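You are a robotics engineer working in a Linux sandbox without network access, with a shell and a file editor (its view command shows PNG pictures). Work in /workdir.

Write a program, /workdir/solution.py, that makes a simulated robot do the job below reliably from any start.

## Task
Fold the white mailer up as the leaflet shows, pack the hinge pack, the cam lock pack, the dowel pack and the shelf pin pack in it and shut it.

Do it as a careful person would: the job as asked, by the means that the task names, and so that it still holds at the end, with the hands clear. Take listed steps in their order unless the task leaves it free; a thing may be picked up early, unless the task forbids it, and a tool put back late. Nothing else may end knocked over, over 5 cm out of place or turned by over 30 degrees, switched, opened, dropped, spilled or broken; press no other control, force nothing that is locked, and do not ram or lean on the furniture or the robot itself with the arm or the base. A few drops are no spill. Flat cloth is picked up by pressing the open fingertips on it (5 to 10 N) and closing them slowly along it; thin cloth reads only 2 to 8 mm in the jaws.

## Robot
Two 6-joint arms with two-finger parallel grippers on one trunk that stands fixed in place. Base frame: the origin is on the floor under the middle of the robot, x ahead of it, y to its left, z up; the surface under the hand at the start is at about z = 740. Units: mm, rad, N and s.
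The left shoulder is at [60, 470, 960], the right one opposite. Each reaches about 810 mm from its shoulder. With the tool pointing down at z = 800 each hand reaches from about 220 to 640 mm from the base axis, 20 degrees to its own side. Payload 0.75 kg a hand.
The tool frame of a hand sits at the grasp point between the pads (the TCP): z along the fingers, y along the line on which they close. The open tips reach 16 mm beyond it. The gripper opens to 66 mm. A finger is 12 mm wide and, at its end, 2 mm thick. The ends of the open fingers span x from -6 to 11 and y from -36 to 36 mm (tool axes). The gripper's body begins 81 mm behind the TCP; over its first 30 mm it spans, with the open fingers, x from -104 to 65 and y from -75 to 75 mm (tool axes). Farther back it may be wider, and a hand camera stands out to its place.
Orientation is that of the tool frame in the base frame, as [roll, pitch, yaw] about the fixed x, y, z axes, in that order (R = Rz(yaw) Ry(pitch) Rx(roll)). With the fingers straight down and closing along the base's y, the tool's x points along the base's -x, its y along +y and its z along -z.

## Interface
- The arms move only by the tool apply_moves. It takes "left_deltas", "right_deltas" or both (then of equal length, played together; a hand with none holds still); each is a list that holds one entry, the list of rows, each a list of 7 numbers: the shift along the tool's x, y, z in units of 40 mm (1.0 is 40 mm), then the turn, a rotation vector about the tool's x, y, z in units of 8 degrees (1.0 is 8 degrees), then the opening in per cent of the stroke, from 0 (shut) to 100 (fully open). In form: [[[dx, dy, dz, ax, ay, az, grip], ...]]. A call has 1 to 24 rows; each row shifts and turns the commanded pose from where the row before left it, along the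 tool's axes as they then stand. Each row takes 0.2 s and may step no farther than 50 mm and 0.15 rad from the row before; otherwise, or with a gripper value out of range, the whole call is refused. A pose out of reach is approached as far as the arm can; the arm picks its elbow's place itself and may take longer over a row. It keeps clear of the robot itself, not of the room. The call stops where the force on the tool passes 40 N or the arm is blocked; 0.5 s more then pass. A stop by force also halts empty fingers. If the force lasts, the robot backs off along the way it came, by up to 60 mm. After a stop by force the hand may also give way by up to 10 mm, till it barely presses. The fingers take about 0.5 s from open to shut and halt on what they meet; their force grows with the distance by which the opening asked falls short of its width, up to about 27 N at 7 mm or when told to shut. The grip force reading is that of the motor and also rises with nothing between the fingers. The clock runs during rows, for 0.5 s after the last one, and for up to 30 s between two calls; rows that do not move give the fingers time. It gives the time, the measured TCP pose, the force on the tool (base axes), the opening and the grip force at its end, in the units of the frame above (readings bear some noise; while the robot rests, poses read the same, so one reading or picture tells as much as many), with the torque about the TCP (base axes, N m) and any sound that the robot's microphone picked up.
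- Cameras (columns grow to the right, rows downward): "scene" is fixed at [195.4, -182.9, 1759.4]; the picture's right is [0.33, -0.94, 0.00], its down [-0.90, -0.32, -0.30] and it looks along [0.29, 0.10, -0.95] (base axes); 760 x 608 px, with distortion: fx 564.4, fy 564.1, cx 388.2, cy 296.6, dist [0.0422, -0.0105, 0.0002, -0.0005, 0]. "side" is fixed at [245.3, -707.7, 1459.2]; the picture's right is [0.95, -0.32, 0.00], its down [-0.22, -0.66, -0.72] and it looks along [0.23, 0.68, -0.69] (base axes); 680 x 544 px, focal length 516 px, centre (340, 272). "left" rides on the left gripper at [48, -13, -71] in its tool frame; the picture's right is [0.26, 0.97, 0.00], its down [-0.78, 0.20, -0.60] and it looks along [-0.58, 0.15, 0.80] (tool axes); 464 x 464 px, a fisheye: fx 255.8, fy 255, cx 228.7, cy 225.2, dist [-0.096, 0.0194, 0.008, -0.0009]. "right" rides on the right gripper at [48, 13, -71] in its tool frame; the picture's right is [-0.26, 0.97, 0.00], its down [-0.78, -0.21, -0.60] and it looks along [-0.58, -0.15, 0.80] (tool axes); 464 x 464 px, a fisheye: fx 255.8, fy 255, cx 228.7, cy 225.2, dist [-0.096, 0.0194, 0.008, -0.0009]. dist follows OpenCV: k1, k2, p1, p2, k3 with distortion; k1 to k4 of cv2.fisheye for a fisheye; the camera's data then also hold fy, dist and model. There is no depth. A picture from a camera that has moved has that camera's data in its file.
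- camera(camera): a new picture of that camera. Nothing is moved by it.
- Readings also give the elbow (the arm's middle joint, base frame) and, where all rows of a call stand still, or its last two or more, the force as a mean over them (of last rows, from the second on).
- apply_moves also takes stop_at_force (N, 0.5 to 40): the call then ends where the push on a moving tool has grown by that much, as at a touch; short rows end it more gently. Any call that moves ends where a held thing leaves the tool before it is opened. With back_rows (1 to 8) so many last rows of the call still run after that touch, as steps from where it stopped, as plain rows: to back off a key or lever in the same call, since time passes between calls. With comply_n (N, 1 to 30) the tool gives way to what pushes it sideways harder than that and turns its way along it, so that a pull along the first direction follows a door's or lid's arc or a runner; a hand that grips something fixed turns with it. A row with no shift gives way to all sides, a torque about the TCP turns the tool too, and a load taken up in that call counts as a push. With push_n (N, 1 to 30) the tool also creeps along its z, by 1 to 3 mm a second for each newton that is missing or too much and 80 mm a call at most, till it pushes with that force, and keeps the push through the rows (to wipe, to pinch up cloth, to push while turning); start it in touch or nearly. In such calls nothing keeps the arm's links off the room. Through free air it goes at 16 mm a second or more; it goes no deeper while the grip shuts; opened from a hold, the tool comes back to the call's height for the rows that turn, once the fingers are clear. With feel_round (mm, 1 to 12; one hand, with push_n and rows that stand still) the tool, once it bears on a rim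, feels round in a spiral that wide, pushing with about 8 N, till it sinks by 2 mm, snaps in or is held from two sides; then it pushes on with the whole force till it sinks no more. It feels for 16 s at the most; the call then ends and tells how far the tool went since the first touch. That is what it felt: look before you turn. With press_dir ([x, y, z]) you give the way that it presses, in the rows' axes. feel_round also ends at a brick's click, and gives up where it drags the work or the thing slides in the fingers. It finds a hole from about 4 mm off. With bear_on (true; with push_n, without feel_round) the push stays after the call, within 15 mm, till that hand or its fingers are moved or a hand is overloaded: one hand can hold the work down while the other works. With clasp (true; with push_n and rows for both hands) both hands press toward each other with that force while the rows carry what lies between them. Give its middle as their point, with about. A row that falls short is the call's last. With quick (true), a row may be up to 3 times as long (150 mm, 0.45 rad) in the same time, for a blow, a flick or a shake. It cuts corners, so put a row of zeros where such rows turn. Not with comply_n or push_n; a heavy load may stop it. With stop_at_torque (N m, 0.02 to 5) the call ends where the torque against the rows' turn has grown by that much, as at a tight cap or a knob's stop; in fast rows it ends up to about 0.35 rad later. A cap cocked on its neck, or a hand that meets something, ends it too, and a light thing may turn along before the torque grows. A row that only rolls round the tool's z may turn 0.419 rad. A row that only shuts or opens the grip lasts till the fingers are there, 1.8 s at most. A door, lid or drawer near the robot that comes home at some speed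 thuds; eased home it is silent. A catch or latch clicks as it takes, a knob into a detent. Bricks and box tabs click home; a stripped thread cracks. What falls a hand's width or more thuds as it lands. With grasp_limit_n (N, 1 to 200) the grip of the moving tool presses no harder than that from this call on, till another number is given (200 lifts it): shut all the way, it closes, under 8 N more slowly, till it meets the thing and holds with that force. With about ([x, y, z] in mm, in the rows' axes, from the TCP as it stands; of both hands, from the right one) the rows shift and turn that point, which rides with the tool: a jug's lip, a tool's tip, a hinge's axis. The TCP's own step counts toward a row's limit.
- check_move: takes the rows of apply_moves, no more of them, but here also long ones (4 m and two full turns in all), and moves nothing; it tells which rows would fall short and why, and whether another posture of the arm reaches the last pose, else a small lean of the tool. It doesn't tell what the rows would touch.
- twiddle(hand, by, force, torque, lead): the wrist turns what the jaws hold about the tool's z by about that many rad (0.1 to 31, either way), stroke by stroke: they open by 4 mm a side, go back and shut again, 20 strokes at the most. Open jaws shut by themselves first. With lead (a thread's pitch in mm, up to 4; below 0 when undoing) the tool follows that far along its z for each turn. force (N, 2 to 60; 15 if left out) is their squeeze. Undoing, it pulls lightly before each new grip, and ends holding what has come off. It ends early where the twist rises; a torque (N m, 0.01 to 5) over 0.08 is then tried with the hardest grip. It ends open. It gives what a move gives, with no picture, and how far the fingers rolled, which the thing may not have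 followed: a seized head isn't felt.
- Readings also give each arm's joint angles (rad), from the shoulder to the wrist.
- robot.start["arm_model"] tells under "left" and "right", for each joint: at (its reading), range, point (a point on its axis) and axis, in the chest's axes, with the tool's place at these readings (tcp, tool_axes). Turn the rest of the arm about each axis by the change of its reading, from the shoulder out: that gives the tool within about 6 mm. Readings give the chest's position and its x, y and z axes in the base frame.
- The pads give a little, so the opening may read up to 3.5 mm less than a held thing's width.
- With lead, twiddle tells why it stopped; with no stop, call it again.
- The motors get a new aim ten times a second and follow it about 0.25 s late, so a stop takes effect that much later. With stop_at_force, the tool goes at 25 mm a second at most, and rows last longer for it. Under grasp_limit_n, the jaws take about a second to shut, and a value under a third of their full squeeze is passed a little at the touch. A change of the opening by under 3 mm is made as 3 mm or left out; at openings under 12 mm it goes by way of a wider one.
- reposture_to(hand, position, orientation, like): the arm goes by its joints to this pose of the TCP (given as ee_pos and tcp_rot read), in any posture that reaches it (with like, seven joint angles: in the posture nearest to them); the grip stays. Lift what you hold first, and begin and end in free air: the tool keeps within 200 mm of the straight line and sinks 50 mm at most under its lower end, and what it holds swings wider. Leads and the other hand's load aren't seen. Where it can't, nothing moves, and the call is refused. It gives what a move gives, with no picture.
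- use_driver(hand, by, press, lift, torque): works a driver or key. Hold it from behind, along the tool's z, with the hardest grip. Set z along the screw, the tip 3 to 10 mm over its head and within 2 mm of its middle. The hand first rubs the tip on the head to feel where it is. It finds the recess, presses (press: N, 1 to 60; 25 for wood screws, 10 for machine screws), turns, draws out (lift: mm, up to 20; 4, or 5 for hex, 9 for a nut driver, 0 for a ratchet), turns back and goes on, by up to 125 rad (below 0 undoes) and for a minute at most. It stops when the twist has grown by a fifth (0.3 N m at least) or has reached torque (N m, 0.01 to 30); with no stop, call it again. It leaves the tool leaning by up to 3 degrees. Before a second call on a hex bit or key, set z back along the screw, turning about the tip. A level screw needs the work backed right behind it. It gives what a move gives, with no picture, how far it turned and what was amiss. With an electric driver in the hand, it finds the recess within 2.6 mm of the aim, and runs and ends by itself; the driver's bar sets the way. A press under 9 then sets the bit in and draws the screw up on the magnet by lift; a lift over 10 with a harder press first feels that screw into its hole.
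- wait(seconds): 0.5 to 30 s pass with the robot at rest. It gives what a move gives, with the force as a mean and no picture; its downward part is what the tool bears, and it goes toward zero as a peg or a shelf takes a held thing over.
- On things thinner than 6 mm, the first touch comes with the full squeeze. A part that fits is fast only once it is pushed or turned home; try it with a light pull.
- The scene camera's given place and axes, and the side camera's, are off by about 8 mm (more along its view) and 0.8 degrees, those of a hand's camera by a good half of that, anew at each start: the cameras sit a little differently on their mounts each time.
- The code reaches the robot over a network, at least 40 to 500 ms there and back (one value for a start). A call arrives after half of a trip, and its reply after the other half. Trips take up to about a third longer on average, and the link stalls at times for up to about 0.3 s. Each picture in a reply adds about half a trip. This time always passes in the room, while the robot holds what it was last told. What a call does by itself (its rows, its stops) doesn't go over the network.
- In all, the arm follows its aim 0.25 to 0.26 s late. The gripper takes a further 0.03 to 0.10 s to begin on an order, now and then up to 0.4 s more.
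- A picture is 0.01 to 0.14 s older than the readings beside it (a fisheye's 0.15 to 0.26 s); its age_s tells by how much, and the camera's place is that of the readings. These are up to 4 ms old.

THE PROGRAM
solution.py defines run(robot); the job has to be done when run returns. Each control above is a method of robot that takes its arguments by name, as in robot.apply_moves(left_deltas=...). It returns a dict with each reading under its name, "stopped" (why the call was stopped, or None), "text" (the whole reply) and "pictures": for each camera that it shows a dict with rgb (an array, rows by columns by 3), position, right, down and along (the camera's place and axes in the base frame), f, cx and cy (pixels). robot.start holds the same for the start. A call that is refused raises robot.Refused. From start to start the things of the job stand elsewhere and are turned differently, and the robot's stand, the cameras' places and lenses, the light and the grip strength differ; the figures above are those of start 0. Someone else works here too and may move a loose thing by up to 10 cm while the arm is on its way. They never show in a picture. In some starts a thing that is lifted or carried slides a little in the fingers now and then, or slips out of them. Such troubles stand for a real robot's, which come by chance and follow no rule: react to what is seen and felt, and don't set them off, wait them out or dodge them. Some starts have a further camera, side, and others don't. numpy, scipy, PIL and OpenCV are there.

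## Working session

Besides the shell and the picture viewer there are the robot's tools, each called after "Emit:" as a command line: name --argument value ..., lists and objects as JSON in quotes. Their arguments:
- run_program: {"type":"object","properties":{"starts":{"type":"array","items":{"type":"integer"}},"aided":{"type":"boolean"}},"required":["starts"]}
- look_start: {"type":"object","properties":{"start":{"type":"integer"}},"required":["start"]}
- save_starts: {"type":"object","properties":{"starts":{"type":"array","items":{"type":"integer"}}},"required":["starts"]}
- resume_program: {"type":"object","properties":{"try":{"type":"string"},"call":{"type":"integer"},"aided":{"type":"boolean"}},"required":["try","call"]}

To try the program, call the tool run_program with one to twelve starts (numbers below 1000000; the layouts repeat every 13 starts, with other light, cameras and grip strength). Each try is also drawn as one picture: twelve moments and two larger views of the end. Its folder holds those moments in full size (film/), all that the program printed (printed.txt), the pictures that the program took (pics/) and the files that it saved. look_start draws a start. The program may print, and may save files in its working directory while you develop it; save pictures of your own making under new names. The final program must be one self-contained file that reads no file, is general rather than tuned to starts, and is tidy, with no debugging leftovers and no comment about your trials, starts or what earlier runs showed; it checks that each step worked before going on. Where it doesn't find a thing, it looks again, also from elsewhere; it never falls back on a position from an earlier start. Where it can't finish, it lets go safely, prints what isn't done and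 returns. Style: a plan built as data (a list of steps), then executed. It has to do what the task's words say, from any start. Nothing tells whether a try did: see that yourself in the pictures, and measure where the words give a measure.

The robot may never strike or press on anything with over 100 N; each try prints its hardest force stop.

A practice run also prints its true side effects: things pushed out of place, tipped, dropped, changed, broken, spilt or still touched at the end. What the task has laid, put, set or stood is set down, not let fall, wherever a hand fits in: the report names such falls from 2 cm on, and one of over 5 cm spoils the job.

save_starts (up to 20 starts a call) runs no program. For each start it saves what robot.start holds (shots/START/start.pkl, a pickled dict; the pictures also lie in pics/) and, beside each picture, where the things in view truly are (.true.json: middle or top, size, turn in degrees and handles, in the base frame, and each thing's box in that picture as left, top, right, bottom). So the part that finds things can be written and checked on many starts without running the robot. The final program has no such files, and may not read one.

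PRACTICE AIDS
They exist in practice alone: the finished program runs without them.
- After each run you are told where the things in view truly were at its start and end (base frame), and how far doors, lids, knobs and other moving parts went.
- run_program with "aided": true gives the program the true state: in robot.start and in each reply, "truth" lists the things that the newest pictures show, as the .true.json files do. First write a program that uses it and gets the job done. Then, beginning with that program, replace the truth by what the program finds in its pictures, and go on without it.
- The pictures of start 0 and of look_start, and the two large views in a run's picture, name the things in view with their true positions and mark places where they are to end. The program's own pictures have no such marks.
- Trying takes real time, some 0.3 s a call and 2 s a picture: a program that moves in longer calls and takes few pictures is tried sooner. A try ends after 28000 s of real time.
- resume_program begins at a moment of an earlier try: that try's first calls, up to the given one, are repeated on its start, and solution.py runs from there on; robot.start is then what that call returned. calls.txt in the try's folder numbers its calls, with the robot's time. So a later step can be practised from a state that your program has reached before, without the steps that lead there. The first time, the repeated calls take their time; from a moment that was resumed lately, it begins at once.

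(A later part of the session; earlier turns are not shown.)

```bash
cd /workdir; ls; ls dev; wc -l dev/*.py; cat dev/steps.py
```

```text
dev
pics
runs
shots
solution.py
start0
tmp
base.py
build.py
calib.py
cam.py
devrt.py
dry.py
exp1.py
exp10.py
exp11.py
exp12.py
exp13.py
exp14.py
exp15.py
exp16.py
exp17.py
exp18.py
exp19.py
exp2.py
exp20.py
exp21.py
exp22.py
exp23.py
exp24.py
exp25.py
exp26.py
exp27.py
exp3.py
exp4.py
exp5.py
exp6.py
exp7.py
exp8.py
exp9.py
fit0.py
kin.py
mailer.py
mot0.py
motion.py
show.py
steps.py
view.py
vision.py
    5 dev/base.py
   10 dev/build.py
  112 dev/calib.py
   50 dev/cam.py
   72 dev/devrt.py
   98 dev/dry.py
   21 dev/exp1.py
    6 dev/exp10.py
   19 dev/exp11.py
   27 dev/exp12.py
   22 dev/exp13.py
    8 dev/exp14.py
   27 dev/exp15.py
   24 dev/exp16.py
    6 dev/exp17.py
    7 dev/exp18.py
   18 dev/exp19.py
   18 dev/exp2.py
    6 dev/exp20.py
    6 dev/exp21.py
    8 dev/exp22.py
    7 dev/exp23.py
    8 dev/exp24.py
    7 dev/exp25.py
   15 dev/exp26.py
   11 dev/exp27.py
   19 dev/exp3.py
   23 dev/exp4.py
   24 dev/exp5.py
   22 dev/exp6.py
   27 dev/exp7.py
   10 dev/exp8.py
   10 dev/exp9.py
   60 dev/fit0.py
  101 dev/kin.py
   88 dev/mailer.py
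   31 dev/mot0.py
  174 dev/motion.py
   12 dev/show.py
  360 dev/steps.py
   11 dev/view.py
  132 dev/vision.py
 1722 total
# ---------------------------------------------------------------- folding
OTHER = {'left': 'right', 'right': 'left'}
CHISEL = np.array([(x, y, 0) for x in (-5.0, 5.0) for y in (0.0, 2.0)])
END = {'front': -1.0, 'back': 1.0}
OUT, BACK = np.array([1.0, 0, 0]), np.array([0, 1.0, 0])


def leaning(degrees, toward):
    """The direction from the finger ends to the wrist, so far from upright."""
    a = np.radians(degrees)
    return np.cos(a) * UP + np.sin(a) * unit(toward)


class Side:
    """The mailer as one hand sees it: x outward on that hand's side, y toward the lid, z above the table."""

    def __init__(self, mailer, hand):
        self.hand, self.origin = hand, np.array([mailer.x, mailer.y, TABLE])
        self.axes = rz(mailer.yaw) @ np.diag([SIDE[hand], 1.0, 1.0])

    def way(self, point, wrist, camera, grip=0.0, finger=None, pace=30.0, press=None, force=0.0):
        """Brings the finger ends, or the end of the finger on one side, to a point. With press, it is the
        corner that leads in that direction, and the hand pushes that way with the force."""
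        R = aimed(-self.axes @ np.asarray(wrist, float), self.axes @ np.asarray(camera, float))
        p, push = self.origin + self.axes @ np.asarray(point, float), np.zeros(3)
        signs = (1, -1) if finger is None else (np.sign(R[:, 1] @ self.axes @ np.asarray(finger, float)),)
        if finger is not None:
            p = p - R[:, 1] * signs[0] * grip / 2
        if press is not None:
            direction = self.axes @ unit(press)
            p = p - direction * max(np.max(CHISEL * [1, s, 1] @ R.T @ direction) for s in signs)
            push = force * direction
        return Way(p, R, grip, pace, push)

    def spatula(self, point, elevation, heading, pace=10.0, press=None, force=0.0):
        """The lower finger of the open hand, held flat."""
        wrist = leaning(90 - elevation, rz(np.radians(heading)) @ OUT)
        return self.way(point, wrist, np.cross(wrist, UP), 60.0, -UP, pace, press, force)


def on_panel(panel, folds, x, y, face=-1.0):
    """A point on a panel's outer (-1) or inner (1) face as a hand's side sees it, and the direction into the card."""
    shape = Mailer(0, 0, 0, folds)
    return shape.at((x, y, face * CARD / 2), panel) - TABLE * UP, shape.along(UP, panel)


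def backed(way, distance, pace=30.0):
    """The same pose, drawn back along the fingers."""
    return Way(way.p - distance * way.R[:, 2], way.R, way.grip, pace)


def lifted(way, height, pace=30.0):
    return Way(way.p + height * UP, way.R, way.grip, pace)


class Job:
    def __init__(self, body, mailer):
        self.body, self.mailer = body, mailer

    def side(self, hand):
        return Side(self.mailer, hand)

    def go(self, tag='', squeeze=None, **ways):
        done = self.body.move(squeeze, **ways)
        trace(self, tag, list(ways))
        return done

    def ready(self, hand):
        return self.side(hand).way((250, -30, 150), leaning(15, OUT), (0.3, -1, 0), pace=40)

    def here(self, hand):
        arm = self.body.arms[hand]
        return arm.tip(arm.aim)

    def toward(self, hand, way):
        """The way to a pose; a wrist that has far to turn does so beside the mailer."""
        arm = self.body.arms[hand]
        if np.max(np.abs(arm.joints(way.p, way.R) - arm.aim)[3:]) < 1.3:
            return [way]
        return self.away(hand, self.here(hand))[:1] + [way._replace(p=self.ready(hand).p, pace=40), way]

    def away(self, hand, way):
        ready = self.ready(hand)
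        return [ready._replace(R=way.R), ready]

    def hold(self, hand, point, wrist, camera=-BACK, force=20.0, above=10.0, grip=0.0):
        """Pins the card to the table with the shut fingers."""
        on = self.side(hand).way((*point, CARD), wrist, camera, grip, pace=5, press=-UP)
        now = self.here(hand)
        way_in = self.toward(hand, backed(on, 120, 40))
        if self.body.arms[hand].push.any():
            way_in = [now, backed(now, 10, 10), lifted(backed(now, 10), 50), lifted(on, 60)]
        self.go('hold', **{hand: way_in + [lifted(on, above), on, on._replace(push=-UP * force / 2), on._replace(push=-UP * force)]})

    def dwell(self, seconds):
        self.body.note(self.body.robot.wait(seconds=seconds))

    def let_go(self, hand):
        on = self.here(hand)
        self.go('let go', **{hand: [on, backed(on, 10, 10), backed(on, 120)] + self.away(hand, on)})


def slide_blank(job, goal):
    """Drags the flat blank along the table under the fingers of both hands."""
    start, ways = job.mailer, {}
    count = int(max(np.hypot(goal.x - start.x, goal.y - start.y), 150 * abs(goal.yaw - start.yaw)) / 8) + 1
    poses = [Mailer(*((1 - u) * np.array([start.x, start.y, start.yaw]) + u * np.array([goal.x, goal.y, goal.yaw])))
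             for u in np.linspace(0, 1, count + 1)]
    for hand in HANDS:
        R = aimed((0.18, 0.2 * SIDE[hand], -1), (-1, 0, 0))
        points = np.array([pose.at((140 * SIDE[hand], -10, CARD / 2 + 1)) for pose in poses])
        drag = np.gradient(points, axis=0)
        drag *= 1.6 / np.linalg.norm(drag, axis=1, keepdims=True)
        path = [Way(p, R, 0.0, 20.0, pull - 3 * UP) for p, pull in zip(points, drag)]
        ways[hand] = [lifted(path[0], 100, 40), lifted(path[0], 10), lifted(path[0], 0, 5), path[0]._replace(push=-3 * UP), *path, path[-1], path[-1]]
    job.go('over', **{hand: path[:2] for hand, path in ways.items()})
    job.go('slide', **{hand: path[2:] for hand, path in ways.items()})
    job.go('off', **{hand: [lifted(path[-1], 0), lifted(path[-1], 10, 10), lifted(path[-1], 100), parked(hand)] for hand, path in ways.items()})
    job.mailer = goal


def catch_ear(job, hand, wall):
    """Bends a flat ear up so that it keeps a gap beneath it: one finger presses on the wall beside it, the
    other closes on its cut edge just above the table, and the hand tilts about the first."""
    hover, end = 0.6, END[wall]

    def way(degrees, width=66.0, grip=66.0, push=0.0, pace=8.0):
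        return side.way((85, 79 * end, CARD), leaning(-degrees, OUT) - 0.1 * (1 + end) * BACK, -BACK, width, -OUT, pace, -UP, push)._replace(grip=grip)

    for _ in range(5):
        side, level = job.side(hand), np.degrees((hover - CARD) / 66)
        job.go('over', **{hand: [lifted(way(level), 60, 40), lifted(way(level), 8), way(level, pace=4), way(level, push=7), way(level, push=14)]})
        if job.body.reply[hand + '_torque'] @ np.cross(side.axes @ OUT, UP) > 0:
            hover += 0.8
            job.go('off', **{hand: [way(level), lifted(way(level), 8)]})
            continue
        job.go('shut', 6, **{hand: [way(level, 62, 52, 14), *[way(level, 59, 52, 14)] * 4]})
        width = job.body.reply[hand + '_opening']
        job.go('tilt', **{hand: [way(8, width, 52, 14, 6), way(32, width - 1, 50, 14, 12)]})
        job.go('open', 200, **{hand: [way(32, width, 58, 4), way(32, 66, 66)] + [way(32), lifted(way(16), 25, 20), lifted(way(0), 60)]})
        if fold_of(job, '%s %s ear' % (hand, wall)) > 8:
            return
        hover -= 0.6
    raise Unfinished('an ear could not be lifted off the table')


def raise_front(job, hand='left'):
    catch_ear(job, hand, 'front')
    side = job.side(hand)
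    job.go('aside', **{hand: [job.ready(hand)._replace(grip=56.0)]})
    job.hold(OTHER[hand], (104, -20), leaning(25, OUT), force=15)
    job.go('under', **{hand: [side.spatula((x, -101.6, z), 35, 10, pace) for x, z, pace in (
        (175, 50, 35), (158, 9, 15), (150, 5, 6), (130, 4, 6), (76, 4, 7))]})
    job.hold(OTHER[hand], (-40, -32), leaning(30, (1, 0.5, 0)), above=25)

    def sweep(angle, pace, force):
        point, normal = on_panel('front', {'front': angle}, 76, -103.6)
        return side.spatula(point, 35, 10, pace, normal, force)

    job.go('front up', **{hand: [sweep(a, 8, 6) for a in (15, 30, 45, 60, 75, 88, 94, 94)]})
    job.go('front ease', **{hand: [sweep(75, 12, 3), sweep(55, 12, 0), sweep(40, 12, 0), backed(sweep(40, 12, 0), 90, 20), job.ready(hand)]})
    job.let_go(OTHER[hand])
    job.mailer = job.mailer.folded({'front': 55})


def straighten_ear(job, hand):
    """One finger holds the front wall upright while the other bends its ear back."""
    side = job.side(hand)

    def fork(y, turn, pace=8):
        across = rz(np.radians(turn)) @ OUT
        return side.way((66, y, 39), UP, np.cross(across, UP), 66.0, -across, pace)

    job.go('astride', **{hand: [lifted(fork(-108, 42), 60, 40), fork(-108, 42, 12)]})
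    job.go('twist', **{hand: [fork(-85, 36), fork(-68, 16), fork(-67, -4, 12)]})
    job.dwell(4)
    look(job, 'side')
    job.go('untwist', **{hand: [fork(-68, 16, 16), fork(-85, 30, 12), fork(-104, 36, 12), lifted(fork(-104, 36), 50)]})


def set_front(job, hand='left', upto=140):
    """Bends the front wall so far over that it springs back to upright."""
    side, wrist = job.side(hand), leaning(25, OUT)
    job.hold(OTHER[hand], (35, 24), leaning(28, OUT), -OUT, 22)
    straighten_ear(job, hand)

    def over(angle, force, pace=8):
        point, normal = on_panel('front', {'front': angle}, 28, -56.6 - 47)
        return side.way(point, wrist, -OUT, pace=pace, press=normal, force=force)

    before = side.way((28, -114, 34), wrist, -OUT, pace=12)
    job.go('before', **{hand: [lifted(before, 50), before]})
    job.go('front over', **{hand: [side.way((28, -68, 42), wrist, -OUT, pace=8, press=BACK, force=5), over(105, 7), over(120, 7)]})
    job.go('front over', **{hand: [over(130, 7), over(upto, 7)]})
    job.dwell(12)
    look(job, 'side')
    job.go('front ease', **{hand: [over(a, 0, 12) for a in (120, 100, 80)] + [backed(over(80, 0), 60), job.ready(hand)]})
    job.let_go(OTHER[hand])
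    job.mailer = job.mailer.folded({'front': 83})


def front_grip(side, pivot=56.6, tilt=0.0, grip=0.0, pace=10.0, rise=0.0, x=24.0, wall=86.0, force=0.0):
    """The jaws round the upright front wall, with the mailer tilted up about a line across it."""
    turn, line = rx(-np.radians(tilt)), pivot * BACK
    point = on_panel('front', {'front': wall}, x, -56.6 - 36, 0.0)[0] + rise * UP
    way = side.way(line + turn @ (point - line), turn @ leaning(90 - wall, -BACK), -OUT, grip, None, pace)
    return way._replace(push=-force * UP)


def lift_front(job, hand, pivot, degrees, goal=None, x=24.0):
    """Lifts the mailer by its front wall, so that a finger can get under its flaps. Gives the way down again."""
    side = job.side(hand)
    around = front_grip(side, grip=44.0, pace=12, x=x)
    job.go('around', **{hand: job.toward(hand, lifted(around, 70, 40)) + [around]})
    pinch = [around._replace(grip=20.0)] * 2 + [around._replace(grip=0.0)] * 3
    if goal is not None:
        job.mailer = Mailer(*goal, job.mailer.folds)
        side = job.side(hand)
    arc = [front_grip(side, pivot, tilt, pace=12, x=x) for tilt in np.linspace(0, degrees, 4)[1:]]
    job.go('lift', **{hand: pinch + arc})
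    return arc[-2::-1] + [front_grip(side, rise=8, x=x), front_grip(side, pace=3, x=x)]


def off_front(job, hand):
    on = job.here(hand)
    off = on._replace(grip=40.0)
    job.go('off front', **{hand: [on, on._replace(grip=14.0), off, off, lifted(off, 60, 20), job.ready(hand)]})


def shift_mailer(job, hand, goal):
    job.go('lower', **{hand: lift_front(job, hand, 56.6, 5, goal)})
    off_front(job, hand)


def raise_back(job, hand='right'):
    """Bends the back wall so far over that it springs back to upright."""
    side, other = job.side(hand), OTHER[hand]
    way_down = lift_front(job, other, 277, 22)
    job.go('under', **{hand: [side.spatula((x, y, z), 33, 12, pace) for x, y, z, pace in (
        (140, 250, 70, 40), (105, 240, 6, 15), (62, 234, 4, 8))]})
    look(job, 'side')
    job.go('lower', **{other: way_down})
    off_front(job, other)
    job.hold(other, (0, -15), leaning(14, (1, -0.7, 0)), BACK, 26)

    def sweep(angle, pace, force):
        point, normal = on_panel('lid', {'back': angle, 'lid': 4.0 * force}, 60, np.interp(angle, (60, 120), (236, 216)))
        return side.spatula(point, np.interp(angle, (5, 60, 100, 140), (33, 15, 15, 30)),
                            np.interp(angle, (10, 80, 140), (12, 25, 10)), pace, normal, force)

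    for part in ((10, 20, 30), (45, 60), (75, 86)):
        job.go('back up', **{hand: [sweep(a, 16, 2.2) for a in part]})
    job.go('back ease', **{hand: [sweep(a, 25, 0) for a in (75, 60, 45, 36)]})
    job.let_go(other)
    job.hold(other, (178, 5), leaning(27, OUT), -OUT, 20, grip=60.0)
    job.go('back over', **{hand: [sweep(a, 16, np.interp(a, (45, 90), (0, 2.4))) for a in (45, 60, 75, 90, 105, 120, 133, 145)]})
    job.dwell(12)
    job.go('back ease', **{hand: [sweep(a, 25, 0) for a in (135, 120, 105, 90, 76)] + [backed(sweep(76, 20, 0), 110, 30), job.ready(hand)]})
    job.let_go(other)
    job.mailer = job.mailer.folded({'back': 83})


def hold_floor(job, hand, x=42.0, force=20.0):
    job.hold(hand, (x, -8), leaning(13, (1, -0.8, 0)), BACK, force)


def turn_ear(job, hand, wall):
    side, end, name = job.side(hand), END[wall], 'right %s ear' % wall
    angles = (-24, 10, 45, 75, 100, 132)
    headings = (0, -10, -15, -15, -8, -8) if wall == 'back' else (-8, -8, -4, 0, 3, 3)

    def behind(angle, force, pace=9):
        height, lean, heading, camera = (np.interp(angle, angles, values) for values in (
            (24, 24, 24, 24, 22, 15), (50, 50, 54, 54, 54, 54), headings, (225, 255, 255, 270, 270, 270)))
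        point, normal = on_panel(name, {wall: 85, name: angle}, 95 + 40, end * (56.6 + height))
        return side.way(point, leaning(lean, rz(np.radians(heading)) @ OUT), rz(np.radians(camera)) @ OUT, pace=pace, press=normal, force=force)

    job.go('ear in', **{hand: job.toward(hand, backed(behind(-26, 0), 70, 40)) + [behind(-26, 0, 20)] + [behind(a, 2.4) for a in (0, 25, 50, 75, 100, 116, 132)]})
    job.dwell(6)
    look(job, hand)
    job.go('ear back', **{hand: [behind(a, 0, 16) for a in (110, 85, 60)] + [backed(behind(60, 0), 70)]})
    job.mailer = job.mailer.folded({'%s %s ear' % (hand, wall): 76})


def turn_ears(job, hand):
    hold_floor(job, OTHER[hand], 25)
    for wall in ('back', 'front'):
        turn_ear(job, hand, wall)
    job.go('away', **{hand: [job.ready(hand)]})
    job.let_go(OTHER[hand])


def raise_side(job, hand):
    """Lifts a side flap off the table. The other hand is left holding the front wall upright."""
    side, other = job.side(hand), OTHER[hand]
    way_down = lift_front(job, other, 56.6, 10, x=52)
    job.go('under', **{hand: [side.spatula((x, -38, z), 33, 0, pace) for x, z, pace in ((260, 70, 40), (240, 5, 15), (200, 3, 8))]})
    job.go('lower', **{other: way_down + [front_grip(job.side(other), x=52, wall=91, force=force) for force in (0, 6, 12)]})

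    def sweep(angle, pace, force):
        point, normal = on_panel('right outer', {'right outer': angle}, 200, -30)
        return side.spatula(point, 33, 0, pace, normal, force)

    job.go('side up', **{hand: [sweep(a, 12, 3) for a in (15, 30, 45, 60, 75, 92)]})
    job.dwell(4)
    job.go('side ease', **{hand: [sweep(a, 20, 0) for a in (75, 60, 40)] + [backed(sweep(40, 20, 0), 40, 20), job.ready(hand)]})
    job.mailer = job.mailer.folded({hand + ' outer': 46})


def rolled(outer, apex):
    top = min(0.75 * apex, 86)
    return {'right outer': outer, 'right top': top, 'right inner': apex - top}


def push_lid(job, hand):
    def tip(y, z, pace):
        return job.side(hand).way((60, y, z), leaning(35, OUT), -BACK, pace=pace)

    job.go('lid', **{hand: [tip(110, 250, 30), tip(110, 200, 20), tip(75, 200, 10), tip(30, 200, 6)]})
    return [tip(90, 200, 10), tip(90, 260, 20), job.ready(hand)]


def roll_side(job, hand, first):
    """The inner finger takes the side flap over the ears and strokes it down till its tabs click home."""
    side, other = job.side(hand), OTHER[hand]

    def over(outer, apex, reach, lean, force, grip=None, stroke=0.0):
        folds = rolled(outer, apex)
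        point, normal = on_panel('right inner', folds, 164.4 + reach, -8)
        along = Mailer(0, 0, 0, folds).along(OUT, 'right inner')
        grip = grip or (100.5 - point[0]) / np.cos(np.radians(lean))
        way = side.way(point, leaning(lean, OUT) - 0.2 * BACK, BACK, grip, -OUT, 6, normal, force)
        return way._replace(push=way.push + side.axes @ along * stroke)

    behind = over(26, 0, 40, 12, 0, 50)._replace(pace=20)
    job.go('behind', **{hand: job.toward(hand, lifted(behind, 70)) + [behind]})
    job.go('roll', **{hand: [over(48, 0, 36, 14, 0, 50), over(70, 5, 32, 16, 1.5, 50), over(90, 15, 28, 18, 4, 50)]})
    job.go('roll', **{hand: [over(90, 40, 24, 18, 6, 50), over(90, 65, 22, 18, 7, 50, 1), over(90, 90, 24, 16, 7, 46, 3)]})
    off_front(job, other)
    if first:
        job.go('lid off', **{other: push_lid(job, other)})

    def astride(z, grip, width, force=0.0, lean=0.0):
        return side.way((100.5 - width / 2, -8, z), leaning(lean, OUT) - 0.2 * BACK, BACK, grip, pace=5)._replace(push=-force * UP)

    job.go('down', **{hand: [astride(46, 42, 42, 5, 8), astride(30, 42, 42, 4, 2), astride(18, 42, 42, 2), astride(13, 42, 42), astride(13, 42, 42)]})
    job.go('squeeze', **{hand: [astride(13, 34, 34), astride(13, 26, 26), astride(13, 0, 20), astride(13, 0, 14)] + [astride(13, 0, 10)] * 4})
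    job.go('stroke', 7, **{hand: [astride(13, 0, 10)] * 2 + [astride(11, 0, 10, 5), astride(8, 0, 10, 9), astride(4, 0, 10, 9), astride(4, 0, 10, 9)]})
    job.go('open', 200, **{hand: [astride(6, 22, 16)] * 3 + [astride(7, 36, 22)] * 2})
    if 'click' not in job.body.heard:
        raise Unfinished('no click')
    job.body.heard = ''
    job.go('up', **{hand: [backed(astride(7, 36, 22), 80, 15)]})

    def on_top(z, force=0.0, pace=5.0):
        return side.way((93.5, -8, z), leaning(14, -BACK), -OUT, pace=pace, press=-UP, force=force)

    job.go('press', **{hand: [on_top(100, pace=20), on_top(75, pace=20), on_top(63)] + [on_top(61.5, force) for force in (6, 12, 18, 22, 22)]})
    job.go('away', **{hand: [on_top(62), on_top(72), on_top(120, pace=30), job.ready(hand)]})
    job.mailer = job.mailer.folded({hand + ' outer': 90, hand + ' top': 90, hand + ' inner': 90, 'front': 88, 'back': 88})
```

```bash
cd /workdir; cat dev/motion.py dev/mailer.py dev/devrt.py dev/build.py
```

```text
# ---------------------------------------------------------------- moving
from collections import namedtuple

TIP = np.array([2.8, 0.0, 16.0])
DOWN = np.diag([-1.0, 1.0, -1.0])
UP = np.array([0, 0, 1.0])
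STIFFNESS = np.array([75.0, 250, 220, 25, 85, 15])
FRICTION = np.array([0.15, 0.95, 0.75, 0.04, 0.12, 0.06])
SOFTNESS = np.array([[0, 2.5, 2.6, 8, 14, 0], [3.5, 10.5, 7.7, 3.5, 2.5, 5.5]]).T / 1000
SOFTNESS_SPREAD = np.array([[1, 1, 1, 6, 8, 1], [1, 2.5, 2, 2, 1, 3]]).T / 1000

# A way point: the middle of the finger ends, the tool's axes, the opening in mm, mm per row to get there,
# and the force (N) with which the fingers push on what they touch there.
Way = namedtuple('Way', 'p R grip pace push', defaults=(None, 30.0, (0.0, 0.0, 0.0)))


class Unfinished(Exception):
    """The job cannot go on."""


class Arm:
    """One arm, with what has been learnt about the errors of its readings and the softness of its joints."""

    def __init__(self, hand, start):
        self.hand = hand
        tool, view = pose_of(start, hand), View(start['pictures'][hand])
        self.given_mount = tool[1].T @ (view.p - tool[0]), tool[1].T @ view.R
        self.errors = np.zeros(18)
        self.command = tool
        self.reading = self.aim = joints_of(start, hand)
        self.drag, self.trim, self.push = np.zeros(6), np.zeros(6), np.zeros(3)
        self.softness, self.rests = SOFTNESS.copy(), []
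        self.grip, self.lost = 66.0, True

    def tool(self, q, errors=None):
        e = self.errors if errors is None else errors
        p, R = fk(self.hand, q + e[:6])
        lean, base = rexp(e[9:12]), shoulder(self.hand)
        return lean @ (p - base) + base + e[6:9], lean @ R

    def mount(self, errors=None):
        return nudged(self.given_mount, (self.errors if errors is None else errors)[12:])

    def camera(self, q, errors=None):
        (p, R), (m, M) = self.tool(q, errors), self.mount(errors)
        return p + R @ m, R @ M

    def tip(self, q=None):
        p, R = self.tool(self.reading if q is None else q)
        return Way(p + R @ TIP, R, self.grip)

    def joints(self, p, R):
        lean, base = rexp(self.errors[9:12]), shoulder(self.hand)
        return ik(self.hand, lean.T @ (p - R @ TIP - base - self.errors[6:9]) + base, lean.T @ R) - self.errors[:6]

    def room(self, p, R):
        """The smallest distance (rad) of any joint from its stop or of the wrist from lying straight."""
        q = self.joints(p, R)
        if np.linalg.norm(self.tip(q).p - p) > 0.5:
            return -1.0
        return min(np.min(q - Q_LOW), np.min(Q_HIGH - q), q[4] - 0.15)

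    def learn_softness(self):
        """From a rest in free air: how far each joint sags under load and lags behind its command."""
        self.rests.append((weight_torques(self.hand, self.reading), -self.drag, self.reading - ik(self.hand, *self.command)))
        load, lag, miss = np.transpose(self.rests, (1, 2, 0))
        for j in range(6):
            rows = np.vstack([np.column_stack([load[j], lag[j]]) / 0.002, np.diag(1 / SOFTNESS_SPREAD[j])])
            self.softness[j] = np.linalg.lstsq(rows, np.r_[miss[j] / 0.002, SOFTNESS[j] / SOFTNESS_SPREAD[j]], rcond=None)[0]

    def restart(self):
        """After a stop the command is only known roughly, from where the arm has sagged to."""
        self.command = fk(self.hand, self.reading - self.softness[:, 0] * weight_torques(self.hand, self.reading))
        self.aim, self.drag, self.push, self.lost = self.reading, np.zeros(6), np.zeros(3), True

    def track(self, ways):
        """Joint angles, opening and push for each row along the way points. The wrist turns as its joints allow."""
        rows, last = [], self.tip(self.aim)._replace(push=self.push)
        for way in ways:
            grip = last.grip if way.grip is None else way.grip
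            q0, q1 = self.joints(last.p, last.R), self.joints(way.p, way.R)
            turn = max(np.linalg.norm(rlog(last.R.T @ way.R)), 0.9 * np.max(np.abs(q1 - q0)[3:]))
            count = int(np.ceil(max(np.linalg.norm(way.p - last.p), 300 * turn, 1e-3) / way.pace))
            for u in np.arange(1, count + 1) / count:
                rows.append((self.joints(last.p + u * (way.p - last.p), self.tool(q0 + u * (q1 - q0))[1]), grip,
                             (1 - u) * np.asarray(last.push) + u * np.asarray(way.push)))
            last = way._replace(grip=grip)
        return rows

    def row(self, q, grip, push):
        """The interface's row toward these joint angles, led by as much as weight, friction and push take away."""
        self.drag = np.clip(self.drag + (q - self.aim) / 0.0012, -1, 1)
        self.aim, self.grip, self.push = q, grip, push
        points, axes, p, R = chain(self.hand, q)
        torques = np.cross(axes, p + R @ TIP - points) @ push / 1000 + FRICTION * self.drag
        slack = np.maximum(self.softness[:, 1] - FRICTION / STIFFNESS, 0)
        lead = (torques / STIFFNESS + slack * np.clip(torques / FRICTION, -1, 1) + self.trim
                - self.softness[:, 0] * weight_torques(self.hand, q))
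        p, R = fk(self.hand, np.clip(q + lead, Q_LOW, Q_HIGH))
        p0, R0 = self.command
        shift, turn = R0.T @ (p - p0), rlog(R0.T @ R)
        shift, turn = shift * min(1, 49 / (np.linalg.norm(shift) + 1e-9)), turn * min(1, 0.148 / (np.linalg.norm(turn) + 1e-9))
        self.command = p0 + R0 @ shift, R0 @ rexp(turn)
        return [float(v) for v in (*(shift / 40), *(np.degrees(turn) / 8), np.clip(grip / 0.66, 0, 100))]


class Body:
    """Both arms and the cameras."""

    def __init__(self, robot):
        self.robot, self.reply = robot, robot.start
        self.arms = {hand: Arm(hand, robot.start) for hand in HANDS}
        self.fixed = {name: None for name in ('scene', 'side') if name in robot.start['pictures']}
        self.heard = ''

    def note(self, reply):
        self.reply = reply
        self.heard += ' '.join(line for line in reply['text'].splitlines() if 'sound' in line.lower() or 'heard' in line.lower())
        for hand, arm in self.arms.items():
            arm.reading = joints_of(reply, hand)

    def reposture(self, hand, q):
        """Goes by the joints, which also makes the commanded pose known."""
        arm = self.arms[hand]
        p, R = fk(hand, q)
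        self.note(self.robot.reposture_to(hand=hand, position=p.tolist(), like=np.insert(q, 2, 0.0).tolist(),
                                          orientation=Rot.from_matrix(R).as_euler('xyz').tolist()))
        arm.command, arm.aim, arm.drag, arm.lost = (p, R), q, np.zeros(6), False

    def play(self, tracks, **options):
        count = max(len(track) for track in tracks.values())
        for first in range(0, count, 24):
            rows = {}
            for hand, track in tracks.items():
                rows[hand + '_deltas'] = [[self.arms[hand].row(*track[min(i, len(track) - 1)])
                                           for i in range(first, min(first + 24, count))]]
            self.note(self.robot.apply_moves(**rows, **options))
            if self.reply['stopped']:
                for arm in self.arms.values():
                    arm.restart()
                return False
        return True

    def move(self, squeeze=None, **ways):
        options = {} if squeeze is None else {'grasp_limit_n': squeeze}
        return self.play({hand: self.arms[hand].track(path) for hand, path in ways.items()}, **options)

    def settle(self, *hands, within=1.0, tries=3):
        """Works free hands onto their aims."""
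        for _ in range(tries):
            tracks = {}
            for hand in hands:
                arm = self.arms[hand]
                miss = arm.aim - arm.reading
                if np.linalg.norm(arm.tip().p - arm.tip(arm.aim).p) > within:
                    arm.trim = np.clip(arm.trim + 0.6 * miss * (np.abs(arm.drag) > 0.9), -0.02, 0.02)
                    tracks[hand] = [(arm.aim, arm.grip, arm.push)]
                    arm.drag = np.where(np.abs(miss) > 0.001, np.sign(miss), 0.0)
            if not tracks:
                return
            self.play(tracks)

    def look(self, camera):
        picture = self.robot.camera(camera=camera)['pictures'][camera]
        if camera in self.arms:
            return View(picture, self.arms[camera].camera(self.arms[camera].reading))
        return View(picture, self.fixed[camera])


def aimed(toward, camera_side):
    """Tool axes with the fingers along one direction and the hand camera (tool x) toward another."""
    z = unit(toward)
    x = unit(np.asarray(camera_side, float) - z * np.dot(camera_side, z))
    return np.column_stack([x, np.cross(z, x), z])
# ---------------------------------------------------------------- the mailer
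# Blank coordinates: origin in the middle of the bottom, x to the right, y toward the lid, z up
# from the card's middle plane. Only the right half is listed; the left one is its mirror image.

TABLE = 740.0
CARD = 2.8
HALF_OUTLINE = np.array([
    (0, -104.5), (5.5, -106), (9.3, -110), (10.5, -115), (95, -115), (95, -113.5), (122, -111),
    (147, -97.5), (147, -62), (144, -59.5), (147, -57.5), (157.5, -57.5), (157.5, -54), (221, -50.5),
    (221, 50.5), (157.5, 54), (157.5, 57.5), (147, 57.5), (144, 59.5), (147, 62), (147, 97.5),
    (122, 111), (97, 113.5), (97, 119), (108, 125), (122, 141), (137, 166), (137, 201), (88, 218.5),
    (88, 225), (82.5, 225), (82.5, 255), (80, 266), (71, 274.5), (60, 277), (0, 277)], float)
SLOTS = [np.array([(88.7, y - 11.7), (88.7, y + 11.7), (93.3, y + 11.7), (93.3, y - 11.7), (88.7, y - 11.7)])
         for y in (-30, 30)]


def mirrored(half):
    return list(half) + [(-x, y) for x, y in half[::-1]]


def make_panels():
    """name: (parent, point on the crease, direction away from the crease, corners)."""
    panels = {
        'bottom': (None, (0, 0), (0, 1), mirrored([(98.2, -56.6), (98.2, 56.6)])),
        'front': ('bottom', (0, -56.6), (0, -1), mirrored([(95, -115), (95, -56.6)])),
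        'back': ('bottom', (0, 56.6), (0, 1), mirrored([(95, 56.6), (95, 115.3)])),
        'lid': ('back', (0, 115.3), (0, 1), mirrored([(87.5, 115.3), (87.5, 225.5)])),
        'flap': ('lid', (0, 225.5), (0, 1), mirrored([(82.5, 225.5), (82.5, 255), (80, 266), (71, 274.5), (60, 277)])),
    }
    for side, s in (('left', -1), ('right', 1)):
        for name, parent, x, corners in (
                ('front ear', 'front', 95, [(95, -113.5), (122, -111), (147, -97.5), (147, -62), (144, -59.5), (95, -58.5)]),
                ('back ear', 'back', 95, [(95, 58.5), (144, 59.5), (147, 62), (147, 97.5), (122, 111), (95, 113.5)]),
                ('outer', 'bottom', 98.2, [(98.2, -57.5), (157.5, -57.5), (157.5, 57.5), (98.2, 57.5)]),
                ('top', side + ' outer', 157.5, [(157.5, -54), (164.4, -53.6), (164.4, 53.6), (157.5, 54)]),
                ('inner', side + ' top', 164.4, [(164.4, -53.6), (221, -50.5), (221, 50.5), (164.4, 53.6)]),
                ('wing', 'lid', 87.5, [(87.5, 117), (97, 119), (108, 125), (122, 141), (137, 166), (137, 201), (87.5, 218.5)])):
            panels[side + ' ' + name] = (parent, (s * x, 0), (s, 0), [(s * u, v) for u, v in corners[::s]])
    return panels


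PANELS = make_panels()


class Mailer:
    """Where the mailer lies and how far each crease is folded (degrees)."""

    def __init__(self, x, y, yaw, folds=None):
        self.x, self.y, self.yaw = x, y, yaw
        self.folds = dict.fromkeys(PANELS, 0.0)
        self.folds.update(folds or {})

    def folded(self, folds):
        return Mailer(self.x, self.y, self.yaw, {**self.folds, **folds})

    def frame(self, panel='bottom'):
        """Shift and turn that take blank coordinates on that panel to the room."""
        parent, (u, v), (du, dv), _ = PANELS[panel]
        if parent is None:
            return np.array([self.x, self.y, TABLE + CARD / 2]), rz(self.yaw)
        p, R = self.frame(parent)
        turn = rexp(np.radians(self.folds[panel]) * np.array([dv, -du, 0.0]))
        crease = np.array([u, v, 0.0])
        return p + R @ (crease - turn @ crease), R @ turn

    def at(self, point, panel='bottom'):
        p, R = self.frame(panel)
        return p + np.asarray(point, float) @ R.T

    def along(self, direction, panel='bottom'):
        return np.asarray(direction, float) @ self.frame(panel)[1].T


def outline_samples(step=5.0):
    """Points along the flat blank's cut edges, with their outward normals."""
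    points, normals = [], []
    for line in [HALF_OUTLINE] + SLOTS:
        for a, b in zip(line[:-1], line[1:]):
            length = np.linalg.norm(b - a)
            if length < 5:
                continue
            t = (b - a) / length
            for u in np.linspace(0, length, max(1, int((length - 3) / step)) + 2)[1:-1]:
                for s in (1, -1):
                    points.append([s * (a[0] + t[0] * u), a[1] + t[1] * u, CARD / 2])
                    normals.append([s * t[1], -t[0], 0])
    return np.array(points), np.array(normals)

# development runtime (not part of the final program)
import pickle, base64, time, zlib
np.set_printoptions(suppress=True,precision=1,linewidth=200)
class Spy:
    def __init__(s,robot,n=0): s.r=robot; s.n=n; s.start=robot.start; s.Refused=robot.Refused; s.pics=[]; s.truth={}; s.body=None; s.tag=''
    def __getattr__(s,k):
        f=getattr(s.r,k)
        def g(**a):
            r=f(**a); s.n+=1
            if r.get('truth') is not None: s.truth={t['name'].replace('white mailer ',''):t for t in r['truth']}
            if k=='camera' and s.body is not None:
                c=a['camera']; b=s.body
                s.pics.append(dict(n=s.n,tag=s.tag,cam=c,pic=r['pictures'][c],truth=s.truth,pose=b.arms[c].camera(b.arms[c].reading) if c in HANDS else b.fixed[c],
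                    tips={h:tuple(b.arms[h].tip()) for h in HANDS},open={h:b.reply[h+'_opening'] for h in HANDS}))
            elif k!='camera' and k!='check_move':
                import re
                extra=[l for l in r['text'].splitlines() if not re.match(r"^(time|(left|right)_(ee_pos|tcp_rot|ft_force|mean force|torque|opening|grip_force|joint angles|elbow)|(left|right) joints allow a turn about the tool's z of|chest position|chest axes|stops so far): [-0-9.,\[\] e]*$",l)]
                if extra: print('   [%d]'%s.n,extra)
            return r
        return g
def ckpt(spy,name,**st):
    b=st['body']; r,rep=b.robot,b.reply; b.robot=None; b.reply={k:v for k,v in rep.items() if k not in('pictures','truth')}
    enc={k:v for k,v in st.items()}
    pickle.dump(dict(n=spy.n,state=flat(enc)),open('ck_%s.pkl'%name,'wb')); b.robot,b.reply=r,rep
    print('CKPT',name,spy.n)
def flat(o):
    if isinstance(o,Way): return ('@Way',[flat(v) for v in o])
    if isinstance(o,dict): return {k:flat(v) for k,v in o.items()}
    if isinstance(o,list): return [flat(v) for v in o]
    if type(o).__name__ in('Body','Arm','Mailer','Job','Pack'): return ('@'+type(o).__name__,flat(o.__dict__))
    return o
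def unflat(o):
    if isinstance(o,tuple) and len(o)==2 and isinstance(o[0],str) and o[0][0]=='@':
        C=globals()[o[0][1:]]
        if C is Way: return Way(*[unflat(v) for v in o[1]])
        x=C.__new__(C); x.__dict__.update(unflat(o[1])); return x
    if isinstance(o,dict): return {k:unflat(v) for k,v in o.items()}
    if isinstance(o,list): return [unflat(v) for v in o]
    return o
def begin(robot):
    if RESUME:
        c=pickle.loads(zlib.decompress(base64.b64decode(RESUME))); spy=Spy(robot,c['n']); st=unflat(c['state']); st['body'].robot=spy
    else:
        spy=Spy(robot); st=dict(body=Body(spy))
    spy.body=st["body"]; SPY[0]=spy; return spy,st
def finish(spy): pickle.dump(spy.pics,open('pics.pkl','wb'))
def tr(spy,*names):
    T=spy.truth; m=T.get('white mailer')
    return (('M%s %s t%s '%(m['centre'],m['yaw'],m['tilt'])) if m else '')+' '.join(('%s=%.1f' if FINE[0] else '%s=%.0f')%(''.join(w[0] for w in k.split()) if k not in('lid',) else k,t['now']) for k,t in sorted(T.items()) if 'now' in t and (abs(t['now'])>0.6))
def rep(spy,b,M,tag,hands=HANDS):
    p,R=M.frame(); s=''
    for h in hands:
        a=b.arms[h]; t=a.tip().p
        s+=' | %s %s e%s F%s o%.0f'%(h[0],R.T@(t-p)+[0,0,CARD/2],R.T@(t-a.tip(a.aim).p),R.T@np.array(b.reply[h+'_ft_force']),b.reply[h+'_opening'])
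    print('%d %s%s  %s'%(spy.n,tag,s,tr(spy)))
def snap(spy,b,tag,*cams):
    spy.tag=tag
    return [b.look(c) for c in cams if c in HANDS or c in b.fixed]
SPY=[None]; FINE=[0]
def trace(job,tag,hands): rep(SPY[0],job.body,job.mailer,tag,hands)
def look(job,*cams): return snap(SPY[0],job.body,'',*cams)
def true_pose(job):
    m=SPY[0].truth.get('white mailer')
    if m:
        M=job.mailer; T=Mailer(m['centre'][0],m['centre'][1],np.radians(m['yaw']),M.folds)
        if np.hypot(T.x-M.x,T.y-M.y)>1.2 or abs(T.yaw-M.yaw)>0.012: job.mailer=T
def overview(job,tag):
    job.body.move(**{h:[parked(h)] for h in HANDS}); snap(SPY[0],job.body,tag,'side','scene'); true_pose(job); print(tag,tr(SPY[0]))
    job.body.move(**{h:[job.ready(h)] for h in HANDS})
def fold_of(job,name):
    if name not in SPY[0].truth: look(job,name.split()[0])
    return SPY[0].truth[name]['now']
import sys,pickle,base64,zlib,glob
# usage: build.py exp.py [run ckpt]
D='/workdir/dev/'
mods=['kin','cam','mailer','vision','motion','calib']+[m for m in('track','packs','steps') if glob.glob(D+m+'.py')]+['devrt']
res=None
if len(sys.argv)>2:
    f=glob.glob(f'/workdir/runs/{sys.argv[2]}*/ck_{sys.argv[3]}.pkl'); assert len(f)==1,f
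    raw=open(f[0],'rb').read(); res=base64.b64encode(zlib.compress(raw)).decode(); print('resume',f[0].split('/')[-2],'call',pickle.loads(raw)['n'])
src=''.join(open(D+m+'.py').read()+'\n' for m in mods)+f'RESUME={res!r}\n'+open(D+sys.argv[1]).read()
compile(src,'s','exec'); open('/workdir/solution.py','w').write(src)
```

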